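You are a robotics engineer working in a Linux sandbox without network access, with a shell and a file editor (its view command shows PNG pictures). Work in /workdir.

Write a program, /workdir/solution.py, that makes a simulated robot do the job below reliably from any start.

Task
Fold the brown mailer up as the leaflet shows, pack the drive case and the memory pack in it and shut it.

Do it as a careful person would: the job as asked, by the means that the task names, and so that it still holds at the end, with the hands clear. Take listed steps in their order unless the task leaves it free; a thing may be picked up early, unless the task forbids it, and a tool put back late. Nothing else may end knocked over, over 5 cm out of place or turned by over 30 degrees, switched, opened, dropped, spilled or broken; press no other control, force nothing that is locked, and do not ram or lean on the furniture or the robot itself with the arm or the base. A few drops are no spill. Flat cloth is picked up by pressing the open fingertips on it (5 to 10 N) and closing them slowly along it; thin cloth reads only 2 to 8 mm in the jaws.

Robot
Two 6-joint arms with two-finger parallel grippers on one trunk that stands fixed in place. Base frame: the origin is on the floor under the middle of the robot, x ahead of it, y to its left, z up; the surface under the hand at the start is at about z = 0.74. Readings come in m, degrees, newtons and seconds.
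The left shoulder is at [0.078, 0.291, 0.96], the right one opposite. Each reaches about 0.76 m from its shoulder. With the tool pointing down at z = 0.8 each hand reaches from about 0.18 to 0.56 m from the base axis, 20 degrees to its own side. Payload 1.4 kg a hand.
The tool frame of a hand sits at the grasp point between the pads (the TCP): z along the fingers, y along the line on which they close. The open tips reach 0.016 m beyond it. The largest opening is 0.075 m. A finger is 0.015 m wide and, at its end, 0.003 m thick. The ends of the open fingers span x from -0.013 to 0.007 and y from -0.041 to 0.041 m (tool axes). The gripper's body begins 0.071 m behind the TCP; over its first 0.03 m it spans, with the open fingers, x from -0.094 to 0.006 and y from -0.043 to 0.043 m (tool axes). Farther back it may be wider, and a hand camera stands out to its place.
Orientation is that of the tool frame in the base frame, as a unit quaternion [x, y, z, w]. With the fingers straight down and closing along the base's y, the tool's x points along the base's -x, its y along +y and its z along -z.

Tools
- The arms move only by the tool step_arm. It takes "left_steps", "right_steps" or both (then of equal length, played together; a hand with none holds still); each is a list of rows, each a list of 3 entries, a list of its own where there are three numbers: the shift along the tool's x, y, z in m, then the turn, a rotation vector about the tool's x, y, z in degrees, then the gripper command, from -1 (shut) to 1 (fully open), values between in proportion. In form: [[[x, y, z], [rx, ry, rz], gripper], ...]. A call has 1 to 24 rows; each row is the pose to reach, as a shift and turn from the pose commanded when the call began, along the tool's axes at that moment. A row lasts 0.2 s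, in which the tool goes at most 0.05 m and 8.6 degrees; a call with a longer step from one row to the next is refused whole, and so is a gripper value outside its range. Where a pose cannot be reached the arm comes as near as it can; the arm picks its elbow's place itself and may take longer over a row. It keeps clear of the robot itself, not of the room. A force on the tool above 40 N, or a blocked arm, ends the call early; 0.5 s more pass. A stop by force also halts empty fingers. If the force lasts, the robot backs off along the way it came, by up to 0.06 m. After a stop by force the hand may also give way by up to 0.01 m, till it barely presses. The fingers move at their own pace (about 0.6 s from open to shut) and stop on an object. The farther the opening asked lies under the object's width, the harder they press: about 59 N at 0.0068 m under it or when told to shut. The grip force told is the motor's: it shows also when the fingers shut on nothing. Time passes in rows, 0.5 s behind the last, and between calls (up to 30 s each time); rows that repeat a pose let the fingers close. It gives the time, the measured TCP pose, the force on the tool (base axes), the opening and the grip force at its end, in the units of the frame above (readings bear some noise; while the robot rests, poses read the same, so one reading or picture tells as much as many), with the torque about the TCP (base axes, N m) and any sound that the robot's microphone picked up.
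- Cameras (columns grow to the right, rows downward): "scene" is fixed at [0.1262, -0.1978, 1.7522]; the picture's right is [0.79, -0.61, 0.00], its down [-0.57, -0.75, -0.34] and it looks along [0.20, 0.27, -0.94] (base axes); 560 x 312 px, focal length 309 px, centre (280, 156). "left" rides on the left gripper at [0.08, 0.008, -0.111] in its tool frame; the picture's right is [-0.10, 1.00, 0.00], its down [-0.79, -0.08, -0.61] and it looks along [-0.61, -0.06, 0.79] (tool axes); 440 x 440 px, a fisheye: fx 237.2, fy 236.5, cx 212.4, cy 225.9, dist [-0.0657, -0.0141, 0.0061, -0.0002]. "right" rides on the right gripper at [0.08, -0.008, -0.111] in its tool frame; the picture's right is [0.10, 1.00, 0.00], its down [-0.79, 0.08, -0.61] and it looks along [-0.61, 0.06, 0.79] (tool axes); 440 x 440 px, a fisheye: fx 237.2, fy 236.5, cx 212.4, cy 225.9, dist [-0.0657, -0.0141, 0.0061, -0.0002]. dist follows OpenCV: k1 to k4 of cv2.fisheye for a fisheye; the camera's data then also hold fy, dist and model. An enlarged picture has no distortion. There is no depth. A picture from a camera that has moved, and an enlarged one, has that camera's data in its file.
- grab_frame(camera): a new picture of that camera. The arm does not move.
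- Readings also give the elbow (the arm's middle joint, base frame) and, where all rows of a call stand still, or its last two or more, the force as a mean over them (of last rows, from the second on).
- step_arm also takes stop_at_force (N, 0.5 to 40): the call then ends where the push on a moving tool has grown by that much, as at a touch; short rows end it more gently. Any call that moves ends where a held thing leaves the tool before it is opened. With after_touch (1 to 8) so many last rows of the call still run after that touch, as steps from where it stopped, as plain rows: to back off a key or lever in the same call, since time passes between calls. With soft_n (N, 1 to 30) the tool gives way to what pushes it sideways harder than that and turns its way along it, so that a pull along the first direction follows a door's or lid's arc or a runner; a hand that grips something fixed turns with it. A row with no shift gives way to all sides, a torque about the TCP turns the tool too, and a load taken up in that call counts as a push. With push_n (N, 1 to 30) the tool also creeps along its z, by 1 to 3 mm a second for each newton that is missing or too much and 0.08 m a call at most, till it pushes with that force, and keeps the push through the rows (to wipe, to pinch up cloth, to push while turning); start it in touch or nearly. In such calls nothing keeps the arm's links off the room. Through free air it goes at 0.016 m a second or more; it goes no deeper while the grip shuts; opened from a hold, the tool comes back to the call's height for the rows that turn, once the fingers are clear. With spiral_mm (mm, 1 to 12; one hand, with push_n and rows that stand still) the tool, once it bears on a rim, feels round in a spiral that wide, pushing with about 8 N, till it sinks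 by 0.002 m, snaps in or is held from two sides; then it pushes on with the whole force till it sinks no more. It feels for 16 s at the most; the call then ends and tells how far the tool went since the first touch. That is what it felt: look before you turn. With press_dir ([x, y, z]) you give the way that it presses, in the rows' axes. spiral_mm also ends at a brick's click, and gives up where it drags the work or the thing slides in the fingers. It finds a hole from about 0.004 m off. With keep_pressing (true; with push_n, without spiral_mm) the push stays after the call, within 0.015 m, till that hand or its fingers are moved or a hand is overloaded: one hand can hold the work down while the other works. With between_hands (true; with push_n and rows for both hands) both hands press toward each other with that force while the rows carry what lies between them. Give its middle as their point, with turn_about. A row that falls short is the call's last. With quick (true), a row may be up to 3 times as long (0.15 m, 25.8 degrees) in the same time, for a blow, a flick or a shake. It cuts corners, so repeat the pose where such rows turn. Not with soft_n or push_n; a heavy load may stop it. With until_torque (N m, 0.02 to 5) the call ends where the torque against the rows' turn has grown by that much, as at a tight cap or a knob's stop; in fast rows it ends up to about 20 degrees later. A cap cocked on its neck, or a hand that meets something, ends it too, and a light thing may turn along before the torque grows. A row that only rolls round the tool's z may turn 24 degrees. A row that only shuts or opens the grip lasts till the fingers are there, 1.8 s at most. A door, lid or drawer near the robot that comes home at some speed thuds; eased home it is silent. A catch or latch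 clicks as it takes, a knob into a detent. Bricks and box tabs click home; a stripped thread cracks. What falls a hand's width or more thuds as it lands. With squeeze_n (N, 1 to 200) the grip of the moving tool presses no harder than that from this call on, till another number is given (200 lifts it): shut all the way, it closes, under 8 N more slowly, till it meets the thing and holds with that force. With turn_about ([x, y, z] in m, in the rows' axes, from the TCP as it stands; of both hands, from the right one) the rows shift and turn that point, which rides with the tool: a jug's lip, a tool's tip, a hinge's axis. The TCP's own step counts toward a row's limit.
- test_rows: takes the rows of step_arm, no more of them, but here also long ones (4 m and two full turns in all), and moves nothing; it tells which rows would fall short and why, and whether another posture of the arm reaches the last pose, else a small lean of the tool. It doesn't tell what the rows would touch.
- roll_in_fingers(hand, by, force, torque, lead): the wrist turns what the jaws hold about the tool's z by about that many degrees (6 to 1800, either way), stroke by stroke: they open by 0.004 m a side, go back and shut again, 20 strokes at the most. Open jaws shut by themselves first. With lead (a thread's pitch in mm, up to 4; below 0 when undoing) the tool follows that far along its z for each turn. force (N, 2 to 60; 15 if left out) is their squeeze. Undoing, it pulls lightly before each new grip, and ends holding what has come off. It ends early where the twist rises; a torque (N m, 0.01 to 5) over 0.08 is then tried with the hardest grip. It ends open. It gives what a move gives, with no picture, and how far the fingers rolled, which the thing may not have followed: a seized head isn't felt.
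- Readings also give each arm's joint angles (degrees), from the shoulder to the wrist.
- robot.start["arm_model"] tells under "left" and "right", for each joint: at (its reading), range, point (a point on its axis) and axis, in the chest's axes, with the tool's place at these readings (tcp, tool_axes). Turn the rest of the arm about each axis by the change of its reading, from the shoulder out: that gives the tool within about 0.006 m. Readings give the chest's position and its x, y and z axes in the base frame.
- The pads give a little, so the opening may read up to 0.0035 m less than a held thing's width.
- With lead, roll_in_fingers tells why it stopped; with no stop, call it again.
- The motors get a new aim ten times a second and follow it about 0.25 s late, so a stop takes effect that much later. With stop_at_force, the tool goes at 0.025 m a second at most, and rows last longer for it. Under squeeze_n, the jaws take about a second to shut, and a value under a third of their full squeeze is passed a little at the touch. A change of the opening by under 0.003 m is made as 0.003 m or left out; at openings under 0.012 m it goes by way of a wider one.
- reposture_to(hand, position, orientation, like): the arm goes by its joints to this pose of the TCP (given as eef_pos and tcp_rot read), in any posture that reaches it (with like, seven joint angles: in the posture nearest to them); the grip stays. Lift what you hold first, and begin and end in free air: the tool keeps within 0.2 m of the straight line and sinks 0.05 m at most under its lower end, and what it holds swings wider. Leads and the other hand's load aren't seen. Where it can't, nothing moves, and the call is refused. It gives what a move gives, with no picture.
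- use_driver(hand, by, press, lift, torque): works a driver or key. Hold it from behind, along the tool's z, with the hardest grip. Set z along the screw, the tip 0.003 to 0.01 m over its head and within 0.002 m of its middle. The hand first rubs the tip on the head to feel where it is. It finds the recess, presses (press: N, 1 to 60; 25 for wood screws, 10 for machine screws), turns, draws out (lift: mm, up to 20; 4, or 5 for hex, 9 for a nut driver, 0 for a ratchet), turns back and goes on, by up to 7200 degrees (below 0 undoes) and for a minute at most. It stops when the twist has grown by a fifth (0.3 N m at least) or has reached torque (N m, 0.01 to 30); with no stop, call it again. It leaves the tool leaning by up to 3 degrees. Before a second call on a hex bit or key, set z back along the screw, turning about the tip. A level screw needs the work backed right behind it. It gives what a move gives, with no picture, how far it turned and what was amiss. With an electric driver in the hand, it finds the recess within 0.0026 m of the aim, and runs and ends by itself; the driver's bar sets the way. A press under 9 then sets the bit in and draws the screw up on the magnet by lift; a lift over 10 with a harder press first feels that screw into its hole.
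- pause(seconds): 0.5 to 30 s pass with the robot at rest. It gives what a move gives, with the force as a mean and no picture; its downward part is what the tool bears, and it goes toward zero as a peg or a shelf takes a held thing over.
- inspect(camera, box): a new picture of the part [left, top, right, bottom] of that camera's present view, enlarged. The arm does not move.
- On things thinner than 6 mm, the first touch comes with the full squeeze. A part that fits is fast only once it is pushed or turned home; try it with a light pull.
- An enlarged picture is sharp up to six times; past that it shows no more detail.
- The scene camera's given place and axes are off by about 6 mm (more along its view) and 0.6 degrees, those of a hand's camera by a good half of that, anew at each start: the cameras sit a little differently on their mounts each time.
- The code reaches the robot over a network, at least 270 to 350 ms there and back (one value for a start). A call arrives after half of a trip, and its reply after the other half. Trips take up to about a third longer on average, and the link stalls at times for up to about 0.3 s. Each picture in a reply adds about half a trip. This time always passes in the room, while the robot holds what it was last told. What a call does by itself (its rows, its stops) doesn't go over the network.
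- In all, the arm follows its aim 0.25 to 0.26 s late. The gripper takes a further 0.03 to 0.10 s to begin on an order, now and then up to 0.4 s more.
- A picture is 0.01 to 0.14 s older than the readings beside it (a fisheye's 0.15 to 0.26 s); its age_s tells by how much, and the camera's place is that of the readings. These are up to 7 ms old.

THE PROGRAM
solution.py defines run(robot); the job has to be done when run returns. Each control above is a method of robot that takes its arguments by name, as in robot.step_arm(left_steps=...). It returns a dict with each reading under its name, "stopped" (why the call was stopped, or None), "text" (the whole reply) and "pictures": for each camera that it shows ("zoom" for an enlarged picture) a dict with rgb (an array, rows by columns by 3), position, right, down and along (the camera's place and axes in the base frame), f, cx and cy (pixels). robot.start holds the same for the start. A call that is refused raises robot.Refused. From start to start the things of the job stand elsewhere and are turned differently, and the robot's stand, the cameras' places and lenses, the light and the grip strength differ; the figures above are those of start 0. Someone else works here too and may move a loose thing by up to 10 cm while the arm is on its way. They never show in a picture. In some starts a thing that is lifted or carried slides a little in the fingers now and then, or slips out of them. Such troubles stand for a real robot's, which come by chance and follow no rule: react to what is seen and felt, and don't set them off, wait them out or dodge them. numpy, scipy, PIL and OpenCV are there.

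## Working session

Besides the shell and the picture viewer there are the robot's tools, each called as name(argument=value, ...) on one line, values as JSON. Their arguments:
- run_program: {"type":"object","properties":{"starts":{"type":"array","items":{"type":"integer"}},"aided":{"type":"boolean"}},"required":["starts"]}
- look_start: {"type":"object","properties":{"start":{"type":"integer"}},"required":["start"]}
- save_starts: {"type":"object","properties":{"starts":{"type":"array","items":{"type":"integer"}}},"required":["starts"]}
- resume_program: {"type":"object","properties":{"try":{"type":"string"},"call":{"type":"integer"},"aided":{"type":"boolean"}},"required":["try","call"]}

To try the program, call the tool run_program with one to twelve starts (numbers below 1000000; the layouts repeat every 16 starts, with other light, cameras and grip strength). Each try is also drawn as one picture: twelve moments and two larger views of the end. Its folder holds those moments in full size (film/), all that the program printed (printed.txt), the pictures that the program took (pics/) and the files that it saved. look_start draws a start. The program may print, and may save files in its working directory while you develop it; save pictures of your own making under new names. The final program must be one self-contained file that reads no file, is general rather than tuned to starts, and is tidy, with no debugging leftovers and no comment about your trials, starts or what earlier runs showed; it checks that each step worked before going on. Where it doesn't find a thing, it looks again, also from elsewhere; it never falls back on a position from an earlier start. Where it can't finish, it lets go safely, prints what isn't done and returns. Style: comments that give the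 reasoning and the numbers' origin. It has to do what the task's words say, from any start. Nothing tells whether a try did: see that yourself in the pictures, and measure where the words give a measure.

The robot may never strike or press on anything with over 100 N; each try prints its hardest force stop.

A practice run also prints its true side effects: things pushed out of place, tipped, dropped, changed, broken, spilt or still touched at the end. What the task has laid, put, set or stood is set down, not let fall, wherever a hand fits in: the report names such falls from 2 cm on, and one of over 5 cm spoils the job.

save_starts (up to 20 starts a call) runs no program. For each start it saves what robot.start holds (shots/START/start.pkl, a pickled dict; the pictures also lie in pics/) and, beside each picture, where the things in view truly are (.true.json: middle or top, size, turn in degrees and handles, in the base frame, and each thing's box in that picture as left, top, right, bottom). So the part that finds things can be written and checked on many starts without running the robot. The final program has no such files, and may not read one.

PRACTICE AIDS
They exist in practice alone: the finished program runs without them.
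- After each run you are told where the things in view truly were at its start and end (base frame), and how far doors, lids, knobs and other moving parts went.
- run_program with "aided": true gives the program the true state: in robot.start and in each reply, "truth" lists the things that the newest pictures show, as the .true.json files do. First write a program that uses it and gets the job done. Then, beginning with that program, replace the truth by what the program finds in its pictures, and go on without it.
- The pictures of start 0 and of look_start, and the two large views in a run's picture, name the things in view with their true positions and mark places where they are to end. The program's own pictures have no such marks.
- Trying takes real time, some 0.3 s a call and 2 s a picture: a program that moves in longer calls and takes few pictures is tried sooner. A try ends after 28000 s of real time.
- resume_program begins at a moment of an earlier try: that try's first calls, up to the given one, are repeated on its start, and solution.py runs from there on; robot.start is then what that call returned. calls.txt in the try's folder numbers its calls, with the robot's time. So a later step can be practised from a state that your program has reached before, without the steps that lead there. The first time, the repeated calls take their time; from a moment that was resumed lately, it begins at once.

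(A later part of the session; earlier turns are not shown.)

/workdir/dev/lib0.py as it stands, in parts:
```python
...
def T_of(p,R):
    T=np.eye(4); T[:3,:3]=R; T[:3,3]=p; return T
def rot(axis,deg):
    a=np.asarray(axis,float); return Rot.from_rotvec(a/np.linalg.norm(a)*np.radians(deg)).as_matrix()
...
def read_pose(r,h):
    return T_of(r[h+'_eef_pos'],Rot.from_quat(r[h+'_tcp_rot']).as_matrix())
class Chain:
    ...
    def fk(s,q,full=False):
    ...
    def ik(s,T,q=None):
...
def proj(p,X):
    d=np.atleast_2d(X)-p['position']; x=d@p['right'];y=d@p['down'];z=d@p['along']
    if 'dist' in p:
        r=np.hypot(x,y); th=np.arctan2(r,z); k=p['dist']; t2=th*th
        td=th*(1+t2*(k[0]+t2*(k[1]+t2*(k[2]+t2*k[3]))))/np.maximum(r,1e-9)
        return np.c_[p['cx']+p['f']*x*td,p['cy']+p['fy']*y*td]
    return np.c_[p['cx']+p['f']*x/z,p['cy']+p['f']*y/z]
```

run_program(starts=[7,12,0,4], aided=true)

```text
start 7: the program ran to its end; ended at 263 s after 127 calls; force stops 0; side effects: none; picture: runs/005_start7/film.png
truly, at the start (base frame, m): brown mailer middle [0.348, -0.015, 0.741], turned -97.0 degrees; drive case middle [0.354, 0.273, 0.748], turned 0.0 degrees; brown mailer inside top [0.352, -0.015, 0.743], turned -97.0 degrees; memory pack middle [0.382, -0.293, 0.748], turned -162.0 degrees; brown mailer right inner wall middle [0.323, -0.204, 0.741], turned to 0.0 degrees (shut 90.0, open 0.0); brown mailer left inner wall middle [0.373, 0.175, 0.741], turned to 0.0 degrees (shut 90.0, open 0.0); brown mailer right wall top middle [0.328, -0.171, 0.741], turned to 0.0 degrees (shut 90.0, open 0.0); brown mailer left wall top middle [0.369, 0.142, 0.741], turned to 0.0 degrees (shut 90.0, open 0.0); brown mailer right outer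 wall middle [0.332, -0.138, 0.741], turned to -0.0 degrees (shut 90.0, open 0.0); brown mailer left front ear middle [0.28, 0.109, 0.741], turned to -0.0 degrees (shut 90.0, open 0.0); yellow plug middle [0.532, -0.685, 0.745], turned -90.0 degrees; brown mailer right front ear middle [0.251, -0.117, 0.741], turned to -0.0 degrees (shut 90.0, open 0.0)
truly, at the end (base frame, m): brown mailer middle [0.348, -0.015, 0.741], turned -97.0 degrees; drive case middle [0.354, 0.273, 0.748], turned 0.0 degrees; brown mailer inside top [0.352, -0.015, 0.743], turned -97.0 degrees; memory pack middle [0.382, -0.293, 0.748], turned -162.0 degrees; brown mailer right inner wall middle [0.323, -0.204, 0.741], turned to 0.0 degrees (shut 90.0, open 0.0); brown mailer right wall top middle [0.328, -0.171, 0.741], turned to 0.0 degrees (shut 90.0, open 0.0); brown mailer left inner wall middle [0.373, 0.175, 0.741], turned to 0.0 degrees (shut 90.0, open 0.0); brown mailer right outer wall middle [0.332, -0.138, 0.741], turned to -0.0 degrees (shut 90.0, open 0.0); brown mailer left wall top middle [0.369, 0.142, 0.741], turned to 0.0 degrees (shut 90.0, open 0.0); brown mailer right front ear middle [0.251, -0.117, 0.741], turned to -0.0 degrees (shut 90.0, open 0.0); yellow plug middle [0.532, -0.685, 0.745], turned -90.0 degrees; brown mailer right back ear middle [0.416, -0.138, 0.741], turned to 0.0 degrees (shut 90.0, open 0.0); brown mailer left front ear middle [0.28, 0.109, 0.741], turned to -0.0 degrees (shut 90.0, open 0.0); brown mailer left outer wall middle [0.364, 0.108, 0.741], turned to -0.0 degrees (shut 90.0, open 0.0)
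truly, parts that move: brown mailer right inner wall turns from 90 (shut) to 0 (open) degrees: 0 at the start, 0 to 0 on the way, 0 at the end; brown mailer left inner wall turns from 90 (shut) to 0 (open) degrees: 0 at the start, 0 to 0 on the way, 0 at the end; brown mailer right wall top turns from 90 (shut) to 0 (open) degrees: 0 at the start, 0 to 0 on the way, 0 at the end; brown mailer left wall top turns from 90 (shut) to 0 (open) degrees: 0 at the start, 0 to 0 on the way, 0 at the end; brown mailer right outer wall turns from 90 (shut) to 0 (open) degrees: -0 at the start, -0 to -0 on the way, -0 at the end; brown mailer left front ear turns from 90 (shut) to 0 (open) degrees: -0 at the start, -0 to -0 on the way, -0 at the end; brown mailer right front ear turns from 90 (shut) to 0 (open) degrees: -0 at the start, -0 to -0 on the way, -0 at the end; brown mailer right back ear turns from 90 (shut) to 0 (open) degrees: 0 at the start, 0 to 0 on the way, 0 at the end

start 12: the program ran to its end; ended at 243 s after 127 calls; force stops 0; side effects: none; picture: runs/005_start12/film.png
truly, at the start (base frame, m): brown mailer middle [0.459, -0.015, 0.741], turned -79.0 degrees; drive case middle [0.56, 0.254, 0.748], turned -172.0 degrees; brown mailer inside top [0.462, -0.014, 0.743], turned -79.0 degrees; memory pack middle [0.519, -0.3, 0.748], turned -61.0 degrees; brown mailer left inner wall middle [0.422, 0.173, 0.741], turned to 0.0 degrees (shut 90.0, open 0.0); brown mailer right inner wall middle [0.495, -0.202, 0.741], turned to 0.0 degrees (shut 90.0, open 0.0); brown mailer left wall top middle [0.429, 0.14, 0.741], turned to 0.0 degrees (shut 90.0, open 0.0); brown mailer right front ear middle [0.398, -0.142, 0.741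], turned to -0.0 degrees (shut 90.0, open 0.0); brown mailer right wall top middle [0.488, -0.17, 0.741], turned to 0.0 degrees (shut 90.0, open 0.0); brown mailer left front ear middle [0.355, 0.081, 0.741], turned to -0.0 degrees (shut 90.0, open 0.0)
truly, at the end (base frame, m): brown mailer middle [0.459, -0.015, 0.741], turned -79.0 degrees; drive case middle [0.56, 0.254, 0.748], turned -172.0 degrees; brown mailer inside top [0.462, -0.014, 0.743], turned -79.0 degrees; memory pack middle [0.519, -0.3, 0.748], turned -61.0 degrees; brown mailer left inner wall middle [0.422, 0.173, 0.741], turned to 0.0 degrees (shut 90.0, open 0.0); brown mailer right inner wall middle [0.495, -0.202, 0.741], turned to 0.0 degrees (shut 90.0, open 0.0); brown mailer right front ear middle [0.398, -0.142, 0.741], turned to -0.0 degrees (shut 90.0, open 0.0); brown mailer right wall top middle [0.488, -0.17, 0.741], turned to 0.0 degrees (shut 90.0, open 0.0); brown mailer left wall top middle [0.429, 0.14, 0.741], turned to 0.0 degrees (shut 90.0, open 0.0)
truly, parts that move: brown mailer left inner wall turns from 90 (shut) to 0 (open) degrees: 0 at the start, 0 to 0 on the way, 0 at the end; brown mailer right inner wall turns from 90 (shut) to 0 (open) degrees: 0 at the start, 0 to 0 on the way, 0 at the end; brown mailer left wall top turns from 90 (shut) to 0 (open) degrees: 0 at the start, 0 to 0 on the way, 0 at the end; brown mailer right front ear turns from 90 (shut) to 0 (open) degrees: -0 at the start, -0 to -0 on the way, -0 at the end; brown mailer right wall top turns from 90 (shut) to 0 (open) degrees: 0 at the start, 0 to 0 on the way, 0 at the end; brown mailer left front ear turns from 90 (shut) to 0 (open) degrees: -0 at the start, -0 to -0 on the way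, -0 at the end; brown mailer left outer wall turns from 90 (shut) to 0 (open) degrees: -0 at the start, -0 to -0 on the way, -0 at the end; brown mailer left back ear turns from 90 (shut) to 0 (open) degrees: 0 at the start, 0 to 0 on the way, 0 at the end

start 0: the program ran to its end; ended at 252 s after 125 calls; force stops 0; side effects: none; picture: runs/005_start0/film.png
truly, at the start (base frame, m): brown mailer middle [0.354, 0.054, 0.741], turned -101.0 degrees; drive case middle [0.408, 0.379, 0.748], turned 37.0 degrees; brown mailer inside top [0.358, 0.053, 0.743], turned -101.0 degrees; memory pack middle [0.419, -0.237, 0.748], turned 175.0 degrees; brown mailer left front ear middle [0.295, 0.182, 0.741], turned to -0.0 degrees (shut 90.0, open 0.0); brown mailer left outer wall middle [0.378, 0.175, 0.741], turned to -0.0 degrees (shut 90.0, open 0.0); brown mailer front wall middle [0.271, 0.07, 0.741], turned to 0.0 degrees (shut 90.0, open 0.0); brown mailer left wall top middle [0.385, 0.209, 0.741], turned to 0.0 degrees (shut 90.0, open 0.0); brown mailer left inner wall middle [0.391, 0.241, 0.741], turned to 0.0 degrees (shut 90.0, open 0.0); brown mailer left back ear middle [0.458, 0.149, 0.741], turned to 0.0 degrees (shut 90.0, open 0.0); brown mailer back wall middle [0.437, 0.037, 0.741], turned to -0.0 degrees (shut 90.0, open 0.0); brown mailer right front ear middle [0.25, -0.041, 0.741], turned to -0.0 degrees (shut 90.0, open 0.0); brown mailer right outer wall middle [0.33, -0.068, 0.741], turned to -0.0 degrees (shut 90.0, open 0.0); brown mailer left lid wing middle [0.539, 0.123, 0.741], turned to 0.0 degrees (shut 90.0, open 0.0); brown mailer right wall top middle [0.323, -0.101, 0.741], turned to 0.0 degrees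 (shut 90.0, open 0.0); brown mailer right back ear middle [0.413, -0.074, 0.741], turned to 0.0 degrees (shut 90.0, open 0.0)
truly, at the end (base frame, m): brown mailer middle [0.354, 0.054, 0.741], turned -101.0 degrees; drive case middle [0.408, 0.379, 0.748], turned 37.0 degrees; brown mailer inside top [0.358, 0.053, 0.743], turned -101.0 degrees; memory pack middle [0.419, -0.237, 0.748], turned 175.0 degrees; brown mailer left inner wall middle [0.391, 0.241, 0.741], turned to 0.0 degrees (shut 90.0, open 0.0); brown mailer left wall top middle [0.385, 0.209, 0.741], turned to 0.0 degrees (shut 90.0, open 0.0); brown mailer left front ear middle [0.295, 0.182, 0.741], turned to -0.0 degrees (shut 90.0, open 0.0); brown mailer left outer wall middle [0.378, 0.175, 0.741], turned to -0.0 degrees (shut 90.0, open 0.0); brown mailer right inner wall middle [0.317, -0.134, 0.741], turned to 0.0 degrees (shut 90.0, open 0.0); brown mailer left back ear middle [0.458, 0.149, 0.741], turned to 0.0 degrees (shut 90.0, open 0.0); yellow plug middle [0.614, -0.593, 0.745], turned -86.0 degrees; brown mailer right wall top middle [0.323, -0.101, 0.741], turned to 0.0 degrees (shut 90.0, open 0.0)
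truly, parts that move: brown mailer left front ear turns from 90 (shut) to 0 (open) degrees: -0 at the start, -0 to -0 on the way, -0 at the end; brown mailer left outer wall turns from 90 (shut) to 0 (open) degrees: -0 at the start, -0 to -0 on the way, -0 at the end; brown mailer front wall turns from 90 (shut) to 0 (open) degrees: 0 at the start, 0 to 0 on the way, 0 at the end; brown mailer left wall top turns from 90 (shut) to 0 (open) degrees: 0 at the start, 0 to 0 on the way, 0 at the end; brown mailer left inner wall turns from 90 (shut) to 0 (open) degrees: 0 at the start, 0 to 0 on the way, 0 at the end; brown mailer left back ear turns from 90 (shut) to 0 (open) degrees: 0 at the start, 0 to 0 on the way, 0 at the end; brown mailer back wall turns from 90 (shut) to 0 (open) degrees: -0 at the start, -0 to -0 on the way, -0 at the end; brown mailer right front ear turns from 90 (shut) to 0 (open) degrees: -0 at the start, -0 to -0 on the way, -0 at the end

start 4: the program ran to its end; ended at 245 s after 129 calls; force stops 0; side effects: none; picture: runs/005_start4/film.png
truly, at the start (base frame, m): brown mailer middle [0.452, -0.068, 0.741], turned -100.0 degrees; drive case middle [0.388, 0.338, 0.748], turned 136.0 degrees; brown mailer inside top [0.456, -0.069, 0.743], turned -100.0 degrees; memory pack middle [0.543, -0.32, 0.748], turned -102.0 degrees; brown mailer left front ear middle [0.39, 0.058, 0.741], turned to -0.0 degrees (shut 90.0, open 0.0); brown mailer left inner wall middle [0.486, 0.12, 0.741], turned to 0.0 degrees (shut 90.0, open 0.0); brown mailer left wall top middle [0.48, 0.087, 0.741], turned to 0.0 degrees (shut 90.0, open 0.0); brown mailer left outer wall middle [0.474, 0.054, 0.741], turned to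 -0.0 degrees (shut 90.0, open 0.0); brown mailer front wall middle [0.369, -0.053, 0.741], turned to 0.0 degrees (shut 90.0, open 0.0); brown mailer left back ear middle [0.554, 0.029, 0.741], turned to 0.0 degrees (shut 90.0, open 0.0); brown mailer right front ear middle [0.35, -0.166, 0.741], turned to -0.0 degrees (shut 90.0, open 0.0); brown mailer back wall middle [0.535, -0.083, 0.741], turned to -0.0 degrees (shut 90.0, open 0.0); brown mailer right inner wall middle [0.418, -0.256, 0.741], turned to 0.0 degrees (shut 90.0, open 0.0); brown mailer right wall top middle [0.424, -0.224, 0.741], turned to 0.0 degrees (shut 90.0, open 0.0); brown mailer right outer wall middle [0.43, -0.19, 0.741], turned to -0.0 degrees (shut 90.0, open 0.0); brown mailer left lid wing middle [0.635, 0.005, 0.741], turned to 0.0 degrees (shut 90.0, open 0.0)
truly, at the end (base frame, m): brown mailer middle [0.452, -0.068, 0.741], turned -100.0 degrees; drive case middle [0.388, 0.338, 0.748], turned 136.0 degrees; brown mailer inside top [0.456, -0.069, 0.743], turned -100.0 degrees; memory pack middle [0.543, -0.32, 0.748], turned -102.0 degrees; brown mailer right inner wall middle [0.418, -0.256, 0.741], turned to 0.0 degrees (shut 90.0, open 0.0); brown mailer right wall top middle [0.424, -0.224, 0.741], turned to 0.0 degrees (shut 90.0, open 0.0); brown mailer right front ear middle [0.35, -0.166, 0.741], turned to -0.0 degrees (shut 90.0, open 0.0); brown mailer right outer wall middle [0.43, -0.19, 0.741], turned to -0.0 degrees (shut 90.0, open 0.0); brown mailer right back ear middle [0.514, -0.195, 0.741], turned to 0.0 degrees (shut 90.0, open 0.0)
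truly, parts that move: brown mailer left front ear turns from 90 (shut) to 0 (open) degrees: -0 at the start, -0 to -0 on the way, -0 at the end; brown mailer left inner wall turns from 90 (shut) to 0 (open) degrees: 0 at the start, 0 to 0 on the way, 0 at the end; brown mailer left wall top turns from 90 (shut) to 0 (open) degrees: 0 at the start, 0 to 0 on the way, 0 at the end; brown mailer left outer wall turns from 90 (shut) to 0 (open) degrees: -0 at the start, -0 to -0 on the way, -0 at the end; brown mailer front wall turns from 90 (shut) to 0 (open) degrees: 0 at the start, 0 to 0 on the way, 0 at the end; brown mailer left back ear turns from 90 (shut) to 0 (open) degrees: 0 at the start, 0 to 0 on the way, 0 at the end; brown mailer right front ear turns from 90 (shut) to 0 (open) degrees: -0 at the start, -0 to -0 on the way, -0 at the end; brown mailer back wall turns from 90 (shut) to 0 (open) degrees: -0 at the start, -0 to -0 on the way, -0 at the end
```

```bash
cd /workdir; ls runs
```

```text
002_start12
003_start7
004_start12
005_start0
005_start12
005_start4
005_start7
```

```bash
cd /workdir; cat > dev/fit0.py <<'EOF'
import sys; sys.path.insert(0,'dev')
from lib0 import *
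import cv2
from scipy.ndimage import map_coordinates
HALF=[(-104,0),(-105.5,5.5),(-109.5,9.5),(-115,11),(-115,90.3),(-112.7,90.3),(-111.2,114.8),(-97,139.8),(-61.2,139.8),(-57.3,135.8),None,
 (-55.4,141),(-55.4,154.7),(-51.3,154.7),(-48.2,219.8),(-39,219.8),None,(-18,219.8),(18,219.8),None,(39,219.8),(48.2,219.8),(51.3,154.7),(55.4,154.7),(55.4,141),None,
 (57.3,135.8),(61.2,139.8),(97,139.8),(111.2,114.8),(112.5,100),None,(123,99.6),(128.4,107.4),(136.9,116.1),(148.6,125.4),(162,133.7),(194.3,133.7),(212.7,82.6),(219.3,82.6),(219.3,77.3),(252,77.3),(260,75.7),(267.6,70.5),(272,63.3),(273.6,55.5),(273.6,0)]
def samples(step=4):
    P=[];N=[]
    for a,b in zip(HALF[:-1],HALF[1:]):
        if a is None or b is None: continue
        a=np.array(a,float);b=np.array(b,float); L=np.linalg.norm(b-a); n=max(1,int(L/step)); t=(b-a)/L
        for i in range(n):
            p=a+(b-a)*(i+.5)/n; nn=np.array([-t[1],t[0]])
            P+= [p,p*[1,-1]]; N+=[nn,nn*[1,-1]]
    return np.c_[np.array(P)/1000,np.zeros(len(P))],np.c_[np.array(N),np.zeros(len(P))]
SP,SN=samples()
def cam_T(p): return T_of(p['position'],Rot.from_matrix(np.array([p['right'],p['down'],p['along']]).T).as_matrix())
def pj(p,C,X):
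    return proj({**p,'position':C[:3,3],'right':C[:3,0],'down':C[:3,1],'along':C[:3,2]},X)
def fit(p,C,M,ranges=(24,16,10,6,4,3,3),off=0.5,th=0.0016):
    im=p['rgb'].astype(np.float32)
    G=cv2.GaussianBlur(im[...,0]-im[...,1],(0,0),0.6); S=cv2.GaussianBlur(im.sum(2),(0,0),0.6)
    N=SN@M[:3,:3].T
    for rg in ranges:
        X=SP@M[:3,:3].T+M[:3,3]
        face=((C[:3,3]-X)*N).sum(1)>0
        X=X+np.where(face,0,th)[:,None]*[0,0,1]
        u=pj(p,C,X); t=pj(p,C,X+np.cross([0,0,1],N)*1e-3)-u; n=np.c_[t[:,1],-t[:,0]]; n/=np.linalg.norm(n,axis=1)[:,None]
        n*=np.sign(((pj(p,C,X+N*1e-3)-u)*n).sum(1))[:,None]
        s=np.arange(-rg-3,rg+3.01,0.5); q=u[:,None]+s[None,:,None]*n[:,None]-off
        g=map_coordinates(G,[q[...,1],q[...,0]],order=1,cval=0); l=map_coordinates(S,[q[...,1],q[...,0]],order=1,cval=0)
        c=g/(l+60)
        d=g[:,4:-8]-g[:,8:-4]
        ok=(c[:,:-12]>0.025)&(c[:,12:]<-0.03)
        sc=np.where(ok,d,0)*(1-0.3*(s[6:-6]/rg)**2); k=sc.argmax(1); i=np.arange(len(k)); good=(sc[i,k]>10)&(k>0)&(k<d.shape[1]-1)
        k=np.clip(k,1,d.shape[1]-2); a,b,cc=d[i,k-1],d[i,k],d[i,k+1]
        e=s[6:-6][k]+0.5*np.clip(0.5*(a-cc)/np.minimum(a-2*b+cc,-1e-6),-1,1)
        tgt=((u+e[:,None]*n)*n).sum(1)[good]; Xg=X[good]; ng=n[good]
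        if good.sum()<30: return C,None,0,9
        for it in range(5):
            r=(pj(p,C,Xg)*ng).sum(1)-tgt
            J=np.array([((pj(p,C@T_of(dd[:3],Rot.from_rotvec(dd[3:]).as_matrix()),Xg)*ng).sum(1)-tgt-r)/1e-5 for dd in np.eye(6)*1e-5]).T
            w=1/(1+(r/max(0.5,rg/6))**2)
            H=(J*w[:,None]).T@J
            dd=-np.linalg.solve(H+np.diag([1e4]*3+[1e2]*3)*rg,(J*w[:,None]).T@r)
            C=C@T_of(dd[:3],Rot.from_rotvec(dd[3:]).as_matrix())
    return C,H,int((abs(r)<0.7).sum()),np.median(abs(r))
def true_M(L):
    T={}
    for l in L:
        for t in l[2].get('truth',[]): T[t['name']]=t
    loc={'left inner wall':(0,.191),'right inner wall':(0,-.191),'left wall top':(0,.1578),'right wall top':(0,-.1578),'left outer wall':(0,.124),'right outer wall':(0,-.124),'front wall':(-.0844,0),'back wall':(.0845,0),'lid':(.167,0),'tuck flap':(.2465,0),'left front ear':(-.0832,.1137),'right front ear':(-.0832,-.1137),'left back ear':(.0832,.1137),'right back ear':(.0832,-.1137)}
    A=np.array([loc[k] for k in loc if 'brown mailer '+k in T]); B=np.array([T['brown mailer '+k]['centre'][:2] for k in loc if 'brown mailer '+k in T])
    a=A-A.mean(0);b=B-B.mean(0); an=np.arctan2((a[:,0]*b[:,1]-a[:,1]*b[:,0]).sum(),(a*b).sum())
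    R=rot([0,0,1],np.degrees(an)); return T_of(np.r_[B.mean(0)-R[:2,:2]@A.mean(0),0.74],R)
if __name__=='__main__':
    out={}
    for st in (7,12,0,4):
        L=pickle.load(open(f'runs/005_start{st}/log.pkl','rb')); M=true_M(L); out[st]=[]
        prev=None
        for l in L:
            if l[0] in('pic_left','pic_right'):
                h=l[0][4:]; p=l[2]['pictures'][h]; C0=cam_T(p)
                best=max((fit(p,C0@T_of([0,0,0],rot([1,0,0],a)@rot([0,1,0],b)),M) for a,b in((0,0),(4,0),(-4,0),(0,4),(0,-4))),key=lambda x:x[2])
                C,H,n,med=best
                T=read_pose(l[2],h); Tt=C@np.linalg.inv(C0)@T
                out[st].append(dict(h=h,C0=C0,C=C,H=H,n=n,T=T,cmd=l[1][h],q=np.array(l[2][h+'_joint angles']),p={k:v for k,v in p.items() if k!='rgb'},M=M,f=l[2][h+'_ft_force']))
                if st==7: print(st,h,n,round(med,2),((Tt-T)[:3,3]*1000).round(1),Rot.from_matrix(Tt[:3,:3]@T[:3,:3].T).as_rotvec(degrees=True).round(1),'cmd',((T-l[1][h])[:3,3]*1000).round(1))
    pickle.dump(out,open('dev/cal.pkl','wb'))
EOF
time python3 dev/fit0.py
```

```text
7 left 178 0.14 [-4.3  1.6 -0.2] [ 0.2 -1.   0.2] cmd [ 2.3 -4.1  4.1]
7 left 222 0.15 [-3.6  3.2 -1.1] [ 0.6 -1.   0.3] cmd [ 0.7  1.5 -1.2]
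7 left 316 0.1 [ 2.8  4.5 -1. ] [-0.2 -0.7  0.2] cmd [-1.6  0.9  2.3]
7 left 315 0.1 [ 1.4  3.4 -0. ] [-0.2 -1.  -0. ] cmd [ 0.3 -1.5  0.6]
7 left 261 0.11 [-3.5  1.6 -2.4] [ 0.1 -1.4 -0. ] cmd [-1.7  0.1  1.4]
7 left 227 0.15 [-3.8  2.9 -4.1] [ 0.8 -0.9  0.2] cmd [-1.9 -1.1  4.8]
7 left 257 0.11 [-3.   1.1 -1.7] [ 0.6 -1.1  0.1] cmd [ 1.  -3.9 -2.5]
7 left 248 0.1 [0.4 3.7 2. ] [-0.2 -0.7  0.2] cmd [ 0.5  0.5 -4.2]
7 left 249 0.11 [-4.5 -2.4 -1. ] [ 0.6 -0.7 -0. ] cmd [-1.  -0.3  2.6]
7 left 282 0.12 [ 0.6  5.2 -1.2] [ 0.1 -1.   0.4] cmd [-0.3  0.6  3.5]
7 left 191 0.12 [-2.7  1.4 -2. ] [ 0.6 -1.4 -0.2] cmd [ 0.8 -1.  -1.4]
7 left 257 0.14 [-4.5  2.6 -1.1] [ 0.8 -0.7  0.5] cmd [5.2 0.6 3.4]
7 left 286 0.16 [-3.6  1.1 -1.9] [ 0.5 -0.8  0.3] cmd [-0.7  0.5  3.7]
7 left 247 0.14 [-4.1  3.5 -2.1] [ 0.5 -1.2  0.1] cmd [-0.5  0.6 -1.4]
7 left 264 0.11 [4.1 3.4 0.2] [-0.3 -0.9  0.4] cmd [-1.   1.3  1.2]
7 left 309 0.13 [-1.6  6.  -3.3] [ 0.4 -1.2  0.5] cmd [ 2.7  2.  -1.8]
7 left 283 0.12 [-1.1 -3.2 -3.9] [ 0.5 -0.6  0.4] cmd [-0.3  0.1  3.7]
7 left 294 0.08 [-4.1 -2.4 -0.1] [ 0.4 -0.5  0.1] cmd [-2.2 -1.4  0.1]
7 left 302 0.11 [-4.4 -2.7 -0.6] [ 0.5 -0.7  0.2] cmd [-1.6  0.1  1.7]
7 left 201 0.11 [-4.4 -2.6 -2.5] [ 0.1 -1.1  0. ] cmd [-2.4 -3.   1.9]
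7 left 295 0.16 [-3.4  4.9 -2.6] [ 0.4 -1.   0.5] cmd [-0.3  2.5 -5.4]
7 left 255 0.11 [-1.4  1.7 -3. ] [ 0.2 -1.4  0.2] cmd [1.1 2.6 3.1]
7 left 312 0.12 [-6.2 -1.2 -0.2] [ 0.8 -0.4  0.2] cmd [-0.4 -0.1 -2.6]
7 left 273 0.11 [ 1.7  4.3 -0.7] [-0.2 -1.2  0.3] cmd [-1.7  0.3  2.9]
7 left 256 0.16 [ 0.6  3.8 -4.4] [ 0.4 -1.4  0.3] cmd [1.6 1.4 1.8]
7 left 293 0.1 [ 1.6  3.8 -1.9] [ 0.  -0.7  0.2] cmd [-2.  -1.9 -4.4]
7 left 275 0.14 [-2.3  5.2 -4. ] [ 0.6 -1.2  0.5] cmd [ 1.4  1.9 -3.3]
7 left 311 0.11 [-5.9 -2.1  0.3] [ 0.6 -0.4  0.1] cmd [-1.8 -2.  -0.8]
7 left 308 0.11 [-5.1  3.8 -1.4] [ 0.1 -1.   0.3] cmd [-1.1 -0.9  1.1]
7 left 299 0.14 [-3.6  1.3 -2.7] [ 0.8 -0.7  0.4] cmd [-0.7  3.1  2.1]
7 right 292 0.12 [ 1.1 -0.3 -3.8] [-3.   0.7  2.2] cmd [ 0.5 -3.1  3.9]
7 right 270 0.13 [ 6.2 -9.  -5.9] [-3.4 -0.7  2.6] cmd [ 0.1 -1.8  3.6]
7 right 302 0.11 [ 6.8 -3.8  0.3] [-3.   0.1  3.4] cmd [-3.5  3.2  3.3]
7 right 278 0.15 [ 0.5 -2.9 -7.6] [-3.7  1.   1.9] cmd [-0.4  0.8 -1.9]
7 right 231 0.14 [11.1 -3.6  1.7] [-2.8 -0.3  3.4] cmd [1.6 0.6 4.1]
7 right 248 0.12 [12.1 -2.   3.5] [-3.2  0.2  3.4] cmd [-1.2 -0.7 -3.6]
7 right 280 0.12 [ 2.6 -2.7 -2.6] [-3.6  0.6  2.6] cmd [ 0.6  0.3 -1.1]
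7 right 242 0.13 [ 4.9 -6.7 -9. ] [-3.6 -0.6  1.4] cmd [-3.3 -4.   0.4]
7 right 293 0.13 [ 6.4 -4.   0.7] [-3.6 -0.1  2.7] cmd [ 1.8  1.9 -1.1]
7 right 286 0.11 [ 0.6 -3.2 -4.7] [-2.5  0.2  3.3] cmd [-0.2  0.9  3.2]
7 right 249 0.15 [ 3.8 -2.7 -2.6] [-2.9  0.   3.1] cmd [-1.  -0.5 -3.7]
7 right 208 0.14 [ 6.2 -3.8  2. ] [-4.3  0.8  2.3] cmd [1.  0.1 3.8]
7 right 226 0.14 [ 5.2 -6.2 -7.5] [-3.7 -0.7  1.7] cmd [ 0.1  1.6 -2. ]
7 right 164 0.17 [ 6.4 -0.7  1.3] [-2.1  0.6  3.8] cmd [-2.7  1.2 -1.1]
7 right 185 0.11 [6.9 2.  3.6] [-2.7  1.6  3.3] cmd [-1.1 -1.   2.6]
7 right 279 0.14 [ 3.8 -7.4 -9.3] [-3.6 -0.6  2.1] cmd [ 2.9 -2.  -5.1]
7 right 309 0.14 [-0.1 -1.3 -3.4] [-2.9  0.9  3. ] cmd [-1.3 -0.1  2.2]
7 right 248 0.13 [ 4.9 -6.8 -4.3] [-2.5 -0.3  3.3] cmd [-2.7  1.   4.7]
7 right 287 0.12 [ 1.5 -2.2 -8.5] [-3.3  0.4  1.7] cmd [ 0.3  0.  -3.5]
7 right 284 0.11 [ 8.8 -5.9  1.6] [-3.6 -0.1  2.8] cmd [-1.7  0.6  1.5]
7 right 226 0.14 [ 4.2 -0.8 -1.6] [-1.7 -0.2  3.6] cmd [-0.9  0.4  1.7]
7 right 242 0.15 [ 0.6 -5.  -5.3] [-3.4  1.   2.4] cmd [-0.9 -0.1 -1.9]
7 right 234 0.14 [ 7.1 -4.8 -1.8] [-2.7 -0.5  3. ] cmd [ 0.8 -2.6  2.9]
7 right 241 0.19 [ 0.4 -0.9 -7.6] [-2.7 -0.2  2.5] cmd [ 0.8 -0.1  5. ]
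7 right 179 0.12 [ 8.7 -4.4  3.4] [-3.2  1.2  3. ] cmd [ 1.   1.2 -3.7]
7 right 250 0.12 [ 6.4 -3.7  0.4] [-2.9  0.4  3.5] cmd [-5.2 -3.1 -5.6]
7 right 300 0.14 [ 2.6 -4.6 -2.7] [-3.5  0.6  3. ] cmd [-3.7 -0.5 -3.6]
7 right 257 0.08 [ 8.1 -5.4  1. ] [-3.4 -0.1  2.7] cmd [-2.3  0.5  4.3]
7 right 276 0.12 [ 0.1 -1.7 -3.8] [-2.4  1.   3.3] cmd [-1.2  0.4 -2.2]
7 right 215 0.11 [ 1.8 -1.  -1.7] [-4.3  1.1  1.6] cmd [-1.3 -0.5 -4.5]
real	0m30.305s
user	0m29.821s
sys	0m0.552s
```

```bash
cd /workdir; cat > dev/cal1.py <<'EOF'
import sys; sys.path.insert(0,'dev')
from lib0 import *
from scipy.optimize import least_squares
D=pickle.load(open('dev/cal.pkl','rb'))
def se3(d): return T_of(d[:3],Rot.from_rotvec(d[3:]).as_matrix())
def log6(T): return np.r_[T[:3,3],Rot.from_matrix(T[:3,:3]).as_rotvec()]
def grav(ch,q):
    T,J,P,A=ch.fk(q,True)
    # point masses: upper arm, forearm, wrist, hand
    pts=[((P[1]+P[2])/2,1.2,2),((P[2]+P[3])/2,0.9,3),(P[4],0.45,4),((T@[-0.04,0,-0.11,1])[:3],0.9,6)]
    tau=np.zeros(6)
    for x,m,n in pts:
        for i in range(n): tau[i]+=A[i]@np.cross(x-P[i],[0,0,-9.81*m])
    return tau
for st in D:
    S=pickle.load(open(f'shots/{st}/start.pkl','rb'))
    for h in('left','right'):
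        ch=Chain(S['arm_model'][h],np.array([0,0,0.96]))
        d=[x for x in D[st] if x['h']==h and x['n']>120]
        Ms=[np.linalg.inv(x['T'])@x['C0'] for x in d]
        Mo=T_of(np.mean([m[:3,3] for m in Ms],0),Rot.from_matrix([m[:3,:3] for m in Ms]).mean().as_matrix())
        for x in d:
            x['T2']=x['C0']@np.linalg.inv(Mo)
            x['qq']=ch.ik(x['T2'],np.radians(x['q'][[0,1,3,4,5,6]]))[0]
            x['qc']=ch.ik(x['cmd'],x['qq'])[0]; x['tau']=grav(ch,x['qq']); x['lag']=x['qc']-x['qq']
        print(st,h,len(d),'mount',log6(Mo)[:3],'ik-vs-read',np.degrees(np.std([x['qq']-np.radians(x['q'][[0,1,3,4,5,6]]) for x in d],0)).round(2))
        print('   |lag| deg',np.degrees(np.mean([abs(x['lag']) for x in d],0)).round(2),np.degrees(np.std([abs(x['lag']) for x in d],0)).round(2))
        def res(p,use):
            R=[]
            for x in d:
                dq=p[:6]+use[0]*p[12:18]*x['tau']+use[1]*p[18:24]*np.tanh(x['lag']/0.002)+use[2]*p[24:30]*np.tanh(x['tau']/0.05)
                C=se3(p[30:36]*use[3])@ch.fk(x['qq']+dq)@Mo@se3(p[6:12])
                tip=np.linalg.inv(Mo)
                e=log6(np.linalg.inv(x['C']@tip)@C@tip)
                R.append(e*[1000,1000,1000,300,300,300])
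            return np.r_[np.ravel(R),p*3]
        for use in((0,0,0,0),(1,0,0,0),(1,1,0,0),(1,0,1,0),(1,1,1,0),(1,1,1,1)):
            s=least_squares(res,np.zeros(36),args=(use,),max_nfev=5); r=s.fun[:-36].reshape(-1,6)
            print('  ',use,'rms',r.std(0).round(2))
            if use==(1,1,1,0): print('      off',np.degrees(s.x[:6]).round(2),'cam',(s.x[6:9]*1000).round(1),np.degrees(s.x[9:12]).round(2),'\n      c',np.degrees(s.x[12:18]).round(2),'lag',np.degrees(s.x[18:24]).round(2),'bk',np.degrees(s.x[24:30]).round(2))
EOF
time python3 dev/cal1.py
```

```text
7 left 30 mount [ 0.0808  0.0083 -0.1107] ik-vs-read [0.03 0.06 0.05 0.07 0.06 0.04]
   |lag| deg [0.24 0.73 0.62 0.42 0.43 0.45] [0.15 0.25 0.31 0.24 0.1  0.17]
   (0, 0, 0, 0) rms [1.08 1.   0.76 1.   1.06 0.98]
   (1, 0, 0, 0) rms [0.94 0.87 0.65 0.76 0.84 0.92]
   (1, 1, 0, 0) rms [0.6  0.55 0.74 0.7  0.7  0.62]
   (1, 0, 1, 0) rms [0.91 0.85 0.66 0.74 0.73 0.94]
   (1, 1, 1, 0) rms [0.54 0.51 0.74 0.69 0.6  0.63]
      off [ 0.18 -0.32  0.21 -1.5   0.62  0.18] cam [-1.5 -2.6 -4. ] [-0.11  0.38  0.08] 
      c [-0.    0.06  0.16  0.22 -0.14  1.71] lag [-0.17 -0.03 -0.03 -0.04 -0.09 -0.02] bk [-0.   -0.32  0.21  0.14  0.07  0.  ]
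   (1, 1, 1, 1) rms [0.42 0.44 0.36 0.31 0.37 0.35]
7 right 30 mount [ 0.0807 -0.0078 -0.1117] ik-vs-read [0.04 0.07 0.08 0.07 0.07 0.03]
   |lag| deg [0.25 0.82 0.57 0.43 0.43 0.5 ] [0.12 0.22 0.29 0.24 0.14 0.18]
   (0, 0, 0, 0) rms [2.66 2.85 1.87 1.19 0.84 0.89]
   (1, 0, 0, 0) rms [2.36 2.34 1.31 1.34 0.87 0.77]
   (1, 1, 0, 0) rms [2.03 2.17 1.27 1.23 0.74 0.6 ]
   (1, 0, 1, 0) rms [2.36 2.34 1.31 1.33 0.87 0.77]
   (1, 1, 1, 0) rms [2.03 2.18 1.27 1.23 0.73 0.6 ]
      off [ 0.27  1.3  -1.91  2.68  2.33 -1.4 ] cam [-3.3  1.   0.8] [ 0.17  0.88 -1.06] 
      c [ 0.   -0.09  0.31  0.26  0.22 -0.83] lag [-0.22  0.    0.07 -0.06  0.07 -0.01] bk [ 0.    1.3  -1.91  0.02  0.03  0.05]
   (1, 1, 1, 1) rms [0.57 0.36 0.4  0.45 0.37 0.32]
12 left 29 mount [ 0.0807  0.0082 -0.1107] ik-vs-read [0.03 0.04 0.05 0.05 0.03 0.03]
   |lag| deg [0.26 0.84 0.58 0.38 0.47 0.43] [0.13 0.36 0.47 0.25 0.14 0.24]
   (0, 0, 0, 0) rms [1.84 1.6  1.22 0.93 0.93 0.71]
   (1, 0, 0, 0) rms [1.34 1.38 0.85 0.71 1.   0.73]
   (1, 1, 0, 0) rms [0.94 0.91 0.59 0.68 0.91 0.58]
   (1, 0, 1, 0) rms [1.34 1.33 0.85 0.65 1.   0.72]
   (1, 1, 1, 0) rms [0.9  0.89 0.6  0.62 0.91 0.58]
      off [-0.13  0.74 -1.35  1.21  1.1   0.18] cam [-2.2  0.2  9.7] [-0.28 -0.02 -0.22] 
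      c [-0.   -0.05  0.37  0.53 -1.12 -1.34] lag [-0.2  -0.05 -0.01  0.05 -0.03 -0.05] bk [-0.    0.74 -1.35  0.06  0.2  -0.1 ]
   (1, 1, 1, 1) rms [0.46 0.4  0.39 0.43 0.42 0.45]
12 right 30 mount [ 0.0808 -0.0077 -0.1116] ik-vs-read [0.03 0.04 0.06 0.06 0.04 0.04]
   |lag| deg [0.2  0.74 0.53 0.37 0.39 0.46] [0.13 0.25 0.34 0.28 0.19 0.19]
   (0, 0, 0, 0) rms [3.82 4.89 2.79 1.79 1.92 1.62]
   (1, 0, 0, 0) rms [3.33 4.38 1.68 2.42 2.02 1.51]
   (1, 1, 0, 0) rms [3.26 4.23 1.67 2.46 2.03 1.5 ]
   (1, 0, 1, 0) rms [3.33 4.36 1.68 2.44 2.03 1.51]
   (1, 1, 1, 0) rms [3.26 4.22 1.68 2.48 2.04 1.5 ]
      off [-1.15  2.33 -3.05  5.68 -0.58 -2.02] cam [-3.9  2.6  2.3] [-0.53  1.26 -1.54] 
      c [ 0.   -0.13  0.3   0.9   0.86  3.79] lag [-0.12 -0.03  0.09  0.07  0.19 -0.03] bk [ 0.    2.33 -3.05  0.02 -0.1   0.22]
   (1, 1, 1, 1) rms [1.7  2.63 0.62 0.64 0.64 1.37]
0 left 30 mount [ 0.0807  0.0083 -0.1107] ik-vs-read [0.03 0.04 0.05 0.04 0.04 0.03]
   |lag| deg [0.24 0.7  0.48 0.4  0.48 0.44] [0.19 0.27 0.33 0.21 0.16 0.21]
   (0, 0, 0, 0) rms [1.81 1.25 1.03 0.95 1.38 0.88]
   (1, 0, 0, 0) rms [1.37 1.17 0.85 0.67 1.23 0.89]
   (1, 1, 0, 0) rms [1.2  1.01 0.77 0.57 1.06 0.53]
   (1, 0, 1, 0) rms [1.36 1.16 0.84 0.63 1.22 0.89]
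   (1, 1, 1, 0) rms [1.16 1.02 0.75 0.51 1.05 0.54]
      off [-0.71  0.39 -0.85  0.63 -0.44  0.67] cam [ 1.  -0.2  1.9] [ 0.03  0.38 -0.56] 
      c [-0.   -0.01  0.32  0.23 -0.51 -1.04] lag [-0.18 -0.02  0.03 -0.06 -0.15 -0.05] bk [-0.    0.39 -0.85  0.12  0.06 -0.04]
   (1, 1, 1, 1) rms [0.34 0.4  0.25 0.36 0.35 0.4 ]
0 right 30 mount [ 0.0807 -0.0077 -0.1116] ik-vs-read [0.03 0.05 0.08 0.06 0.04 0.03]
   |lag| deg [0.19 0.78 0.61 0.52 0.5  0.43] [0.1  0.24 0.36 0.22 0.13 0.18]
   (0, 0, 0, 0) rms [2.09 1.39 1.28 1.43 1.63 1.19]
   (1, 0, 0, 0) rms [1.78 1.15 0.9  1.45 1.48 1.  ]
   (1, 1, 0, 0) rms [1.63 1.12 1.   1.45 1.45 0.81]
   (1, 0, 1, 0) rms [1.7  1.15 0.87 1.46 1.43 0.96]
   (1, 1, 1, 0) rms [1.57 1.11 0.96 1.46 1.43 0.77]
      off [ 2.06 -1.07  1.12 -3.5   4.26  1.8 ] cam [ 5.1 -1.6  0.2] [-0.09 -1.11  1.37] 
      c [-0.    0.1   0.03  0.03 -0.02  2.29] lag [-0.11 -0.01 -0.04 -0.08 -0.03 -0.05] bk [-0.   -1.07  1.12  0.16  0.21  0.25]
   (1, 1, 1, 1) rms [0.47 0.5  0.26 0.38 0.31 0.29]
4 left 30 mount [ 0.0808  0.0082 -0.1107] ik-vs-read [0.03 0.03 0.04 0.05 0.03 0.03]
   |lag| deg [0.24 0.79 0.55 0.4  0.5  0.41] [0.12 0.26 0.31 0.22 0.2  0.15]
   (0, 0, 0, 0) rms [2.45 2.34 1.85 0.97 1.27 1.05]
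   (1, 0, 0, 0) rms [1.92 2.2  1.51 1.11 1.25 1.01]
   (1, 1, 0, 0) rms [1.49 1.9  1.3  1.08 1.34 0.94]
   (1, 0, 1, 0) rms [1.94 2.17 1.51 1.12 1.23 1.  ]
   (1, 1, 1, 0) rms [1.48 1.86 1.31 1.07 1.33 0.94]
      off [-0.2   1.47 -2.34  2.7   1.35 -2.09] cam [-0.3  0.1 -1.7] [-0.13 -1.27  1.67] 
      c [-0.   -0.08  0.5   0.6  -1.27 -0.78] lag [-0.22 -0.03  0.03 -0.01 -0.01 -0.05] bk [ 0.    1.47 -2.34 -0.04  0.18 -0.16]
   (1, 1, 1, 1) rms [0.54 0.53 0.43 0.42 0.5  0.39]
4 right 30 mount [ 0.0807 -0.0077 -0.1116] ik-vs-read [0.03 0.04 0.06 0.06 0.03 0.04]
   |lag| deg [0.17 0.74 0.57 0.49 0.43 0.45] [0.14 0.27 0.36 0.32 0.15 0.15]
   (0, 0, 0, 0) rms [1.9  1.98 1.25 0.98 0.99 1.  ]
   (1, 0, 0, 0) rms [1.64 1.65 0.96 0.85 1.19 0.77]
   (1, 1, 0, 0) rms [1.24 1.51 1.02 0.83 1.11 0.61]
   (1, 0, 1, 0) rms [1.63 1.66 0.96 0.86 1.18 0.77]
   (1, 1, 1, 0) rms [1.24 1.51 1.02 0.84 1.1  0.61]
      off [ 0.42  0.79 -1.07  0.81  2.02  0.19] cam [-2.   2.2  0.5] [ 0.16 -0.04  0.23] 
      c [-0.   -0.06  0.27  0.23 -0.26  0.98] lag [-0.21  0.04  0.06 -0.02 -0.04 -0.05] bk [ 0.    0.79 -1.07  0.04 -0.01 -0.02]
   (1, 1, 1, 1) rms [0.43 0.47 0.32 0.4  0.36 0.27]
real	0m28.283s
user	0m28.287s
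sys	0m0.050s
```

```bash
cd /workdir; cat > dev/cal2.py <<'EOF'
import sys; sys.path.insert(0,'dev')
src=open('dev/cal1.py').read().split('for st in D:')[0]; exec(src)
for st in D:
    S=pickle.load(open(f'shots/{st}/start.pkl','rb'))
    for h in('left','right'):
        ch=Chain(S['arm_model'][h],np.array([0,0,0.96])); sg=1 if h=='left' else -1
        d=[x for x in D[st] if x['h']==h and x['n']>150]
        Ms=[np.linalg.inv(x['T'])@x['C0'] for x in d]
        Mo=T_of(np.mean([m[:3,3] for m in Ms],0),Rot.from_matrix([m[:3,:3] for m in Ms]).mean().as_matrix())
        for x in d:
            x['T2']=x['C0']@np.linalg.inv(Mo)
            x['qq']=ch.ik(x['T2'],np.radians(x['q'][[0,1,3,4,5,6]]))[0]
            x['qc']=ch.ik(x['cmd'],x['qq'])[0]; x['tau']=grav(ch,x['qq']); x['lag']=x['qc']-x['qq']
        O=T_of([0.40,0.0,0.74],np.eye(3)); Oi=np.linalg.inv(O)
        def res(p,use):
            R=[]
            for x in d:
                dq=p[:6]+use[0]*p[12:18]*x['tau']+use[1]*p[18:24]*np.tanh(x['lag']/0.002)+use[2]*p[24:30]*np.tanh(x['tau']/0.05)*[0,0,0,1,1,1]
                C=O@se3(p[30:36]*use[3])@Oi@ch.fk(x['qq']+dq)@Mo@se3(p[6:12])
                tip=np.linalg.inv(Mo)
                e=log6(np.linalg.inv(x['C']@tip)@C@tip)
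                R.append(e*[1000,1000,1000,300,300,300])
            return np.r_[np.ravel(R),p*np.r_[[10]*6,[100]*3,[30]*3,[30]*6,[30]*12,[30]*3,[10]*3]]
        for use in((0,0,0,1),(1,0,0,1),(1,1,0,1),(1,1,1,1)):
            s=least_squares(res,np.zeros(36),args=(use,),loss='soft_l1',max_nfev=12); r=s.fun[:-36].reshape(-1,6)
            print(st,h,use,'mad',(1.48*np.median(abs(r),0)).round(2))
        print('      off',np.degrees(s.x[:6]).round(2),'cam',(s.x[6:9]*1000).round(1),np.degrees(s.x[9:12]).round(2),'base',(s.x[30:33]*1000).round(1),np.degrees(s.x[33:36]).round(2),'\n      c',np.degrees(s.x[12:18]).round(2),'lag',np.degrees(s.x[18:24]).round(2),'bk',np.degrees(s.x[24:30]).round(2))
        if st==7:
            for j in range(6):
                o=np.argsort([x['lag'][j] for x in d]); print('   lag',j,np.degrees([d[i]['lag'][j] for i in o[::2]]).round(2))
EOF
time python3 dev/cal2.py
```

```text
7 left (0, 0, 0, 1) mad [0.96 1.06 0.51 1.08 0.7  0.9 ]
7 left (1, 0, 0, 1) mad [0.89 0.84 0.54 0.35 0.66 0.91]
7 left (1, 1, 0, 1) mad [0.39 0.35 0.33 0.35 0.47 0.29]
7 left (1, 1, 1, 1) mad [0.24 0.25 0.35 0.25 0.36 0.29]
      off [-0.07 -0.07  0.71 -1.28  0.09  0.25] cam [-0.9 -2.6 -3.9] [-0.06  0.25  0.24] base [ 1.5 -0.6  3.3] [ 0.07 -0.8  -0.07] 
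      c [-0.    0.06  0.01  0.41  0.51 -0.01] lag [-0.16 -0.06 -0.01 -0.   -0.06 -0.04] bk [ 0.   -0.   -0.    0.12  0.07 -0.08]
   lag 0 [-0.57 -0.45 -0.33 -0.33 -0.28 -0.23 -0.2  -0.01  0.02  0.11  0.13  0.15  0.22  0.28  0.3 ]
   lag 1 [-0.91 -0.81 -0.69 -0.61 -0.54 -0.48 -0.15  0.46  0.51  0.71  0.81  0.9   0.92  1.06  1.17]
   lag 2 [-1.31 -1.16 -0.86 -0.71 -0.69 -0.5  -0.46 -0.44  0.06  0.33  0.41  0.49  0.53  0.64  0.75]
   lag 3 [-1.1  -0.54 -0.49 -0.46 -0.39 -0.15 -0.09  0.08  0.22  0.28  0.35  0.48  0.58  0.63  0.67]
   lag 4 [-0.62 -0.48 -0.43 -0.41 -0.4  -0.4  -0.39 -0.35 -0.24  0.37  0.38  0.41  0.43  0.5   0.57]
   lag 5 [-0.81 -0.65 -0.54 -0.49 -0.37 -0.3  -0.17  0.26  0.27  0.34  0.36  0.5   0.54  0.61  0.62]
7 right (0, 0, 0, 1) mad [0.92 0.95 0.73 0.8  0.73 1.1 ]
7 right (1, 0, 0, 1) mad [1.42 1.26 1.71 1.   1.16 1.38]
7 right (1, 1, 0, 1) mad [1.08 1.12 1.76 1.16 0.77 1.24]
7 right (1, 1, 1, 1) mad [0.85 0.75 1.35 0.91 0.6  1.  ]
      off [ 0.4   0.13  0.14  0.3   1.55 -1.04] cam [-2.3  2.3 -1.5] [ 0.14  0.59 -0.84] base [11.5  4.   0.8] [-0.68 -0.2   0.52] 
      c [ 0.   -0.04  0.4  -0.03  0.05  0.  ] lag [-0.19 -0.07 -0.03 -0.01  0.02  0.  ] bk [-0.    0.   -0.    0.05  0.25  0.03]
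   lag 0 [-0.49 -0.38 -0.36 -0.36 -0.29 -0.24 -0.12 -0.09  0.02  0.14  0.16  0.22  0.23  0.29  0.36]
   lag 1 [-1.19 -0.92 -0.9  -0.89 -0.76 -0.65 -0.46  0.55  0.62  0.77  0.78  0.86  0.86  0.91  1.22]
   lag 2 [-1.55 -0.93 -0.68 -0.59 -0.56 -0.45 -0.37 -0.25  0.15  0.35  0.37  0.4   0.54  0.67  0.71]
   lag 3 [-0.8  -0.72 -0.59 -0.48 -0.39 -0.37 -0.02  0.08  0.19  0.22  0.29  0.35  0.49  0.53  0.92]
   lag 4 [-0.69 -0.65 -0.59 -0.48 -0.38 -0.35 -0.31 -0.24  0.29  0.32  0.38  0.42  0.46  0.51  0.54]
   lag 5 [-0.88 -0.82 -0.7  -0.54 -0.5  -0.48 -0.41 -0.38 -0.27  0.24  0.37  0.41  0.44  0.53  0.67]
12 left (0, 0, 0, 1) mad [1.3  1.04 0.82 0.86 0.73 0.82]
12 left (1, 0, 0, 1) mad [0.97 0.98 0.54 0.54 0.44 1.  ]
12 left (1, 1, 0, 1) mad [0.53 0.71 0.41 0.69 0.49 0.33]
12 left (1, 1, 1, 1) mad [0.4  0.36 0.41 0.5  0.38 0.32]
      off [ 0.11  0.23 -0.11  0.87  1.01  0.43] cam [-2.6  0.3  8.4] [-0.32  0.13 -0.39] base [ 7.7 -2.1  2. ] [-0.16 -0.52 -0.21] 
      c [-0.    0.03  0.13  0.35 -0.08 -0.  ] lag [-0.16 -0.06 -0.03 -0.02 -0.04 -0.03] bk [-0.    0.   -0.    0.11  0.13 -0.03]
12 right (0, 0, 0, 1) mad [1.04 1.33 0.62 0.88 0.68 1.15]
12 right (1, 0, 0, 1) mad [0.8  1.2  1.13 0.59 0.47 1.14]
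12 right (1, 1, 0, 1) mad [1.43 1.58 1.78 0.57 0.62 0.87]
12 right (1, 1, 1, 1) mad [1.44 1.59 1.83 0.57 0.66 0.89]
      off [-0.06  0.39  0.27  1.17 -0.57 -1.35] cam [-2.3  3.4  0.3] [-0.61  0.9  -0.97] base [20.1 -0.2  5.9] [-0.33  0.37  0.29] 
      c [ 0.   -0.02  0.58  0.19  0.09  0.  ] lag [-0.07 -0.05  0.05  0.12 -0.05 -0.01] bk [-0.   -0.   -0.    0.01  0.06  0.09]
0 left (0, 0, 0, 1) mad [1.17 0.9  0.5  1.13 1.   1.27]
0 left (1, 0, 0, 1) mad [0.88 1.23 0.84 0.85 1.56 1.3 ]
0 left (1, 1, 0, 1) mad [1.01 1.07 0.75 0.65 1.41 0.86]
0 left (1, 1, 1, 1) mad [0.69 0.87 0.75 0.7  1.36 7.8 ]
      off [-0.28  0.03  0.02  0.04 -0.17  0.26] cam [0.7 0.7 0.5] [-0.02  0.09 -0.27] base [ 4.4  0.6 -0.1] [-0.1   0.11  0.19] 
      c [ 0.    0.02  0.16  0.05 -0.   -0.  ] lag [-0.09 -0.05  0.02 -0.01 -0.05  0.01] bk [-0.    0.    0.    0.11  0.01 -0.02]
0 right (0, 0, 0, 1) mad [0.99 1.14 2.25 3.3  2.17 1.99]
0 right (1, 0, 0, 1) mad [1.06 1.31 1.63 3.36 1.46 1.86]
0 right (1, 1, 0, 1) mad [0.6  0.44 0.54 0.54 0.42 0.36]
0 right (1, 1, 1, 1) mad [0.64 0.84 0.71 0.48 0.49 0.31]
      off [ 1.1  -0.37  1.19 -3.74  3.89  2.7 ] cam [ 1.  -1.5 -0.2] [-0.05 -0.06  0.1 ] base [-6.3  3.   6.5] [-0.   -0.58  0.11] 
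      c [-0.    0.06  0.07  0.2   0.66  0.  ] lag [-0.15 -0.09 -0.05 -0.01 -0.03 -0.03] bk [ 0.   -0.    0.    0.19  0.05  0.11]
4 left (0, 0, 0, 1) mad [1.15 0.82 0.88 0.53 0.49 0.98]
4 left (1, 0, 0, 1) mad [1.64 1.43 0.62 1.17 0.94 2.71]
4 left (1, 1, 0, 1) mad [0.86 1.04 0.56 1.17 0.99 2.36]
4 left (1, 1, 1, 1) mad [0.76 0.96 0.45 0.95 0.82 2.49]
      off [ 0.4   0.19  0.13  0.37  0.84 -1.6 ] cam [-1.3  0.1 -2.9] [-0.22 -1.08  1.2 ] base [13.5 -0.9  2.2] [ 0.79 -0.36 -0.62] 
      c [-0.    0.01  0.35  0.1   0.    0.01] lag [-0.22 -0.08  0.    0.02 -0.03 -0.16] bk [-0.    0.    0.    0.27  0.08  0.1 ]
4 right (0, 0, 0, 1) mad [1.23 0.95 0.7  0.86 0.74 0.99]
4 right (1, 0, 0, 1) mad [1.11 0.97 0.85 1.09 1.91 1.09]
4 right (1, 1, 0, 1) mad [0.61 0.59 2.43 0.7  1.07 0.56]
4 right (1, 1, 1, 1) mad [0.63 0.49 1.42 0.7  1.03 0.59]
      off [-0.01  0.03  0.04  0.07  1.11  0.07] cam [-1.9  2.2 -0.3] [ 0.13 -0.04  0.07] base [ 6.4  1.5 -2.2] [-0.75 -0.33  0.07] 
      c [-0.    0.01  0.2   0.04  0.01  0.  ] lag [-0.18 -0.06 -0.03 -0.06  0.04  0.  ] bk [-0.    0.   -0.    0.11  0.04  0.02]
real	0m35.434s
user	0m35.547s
sys	0m0.036s
```

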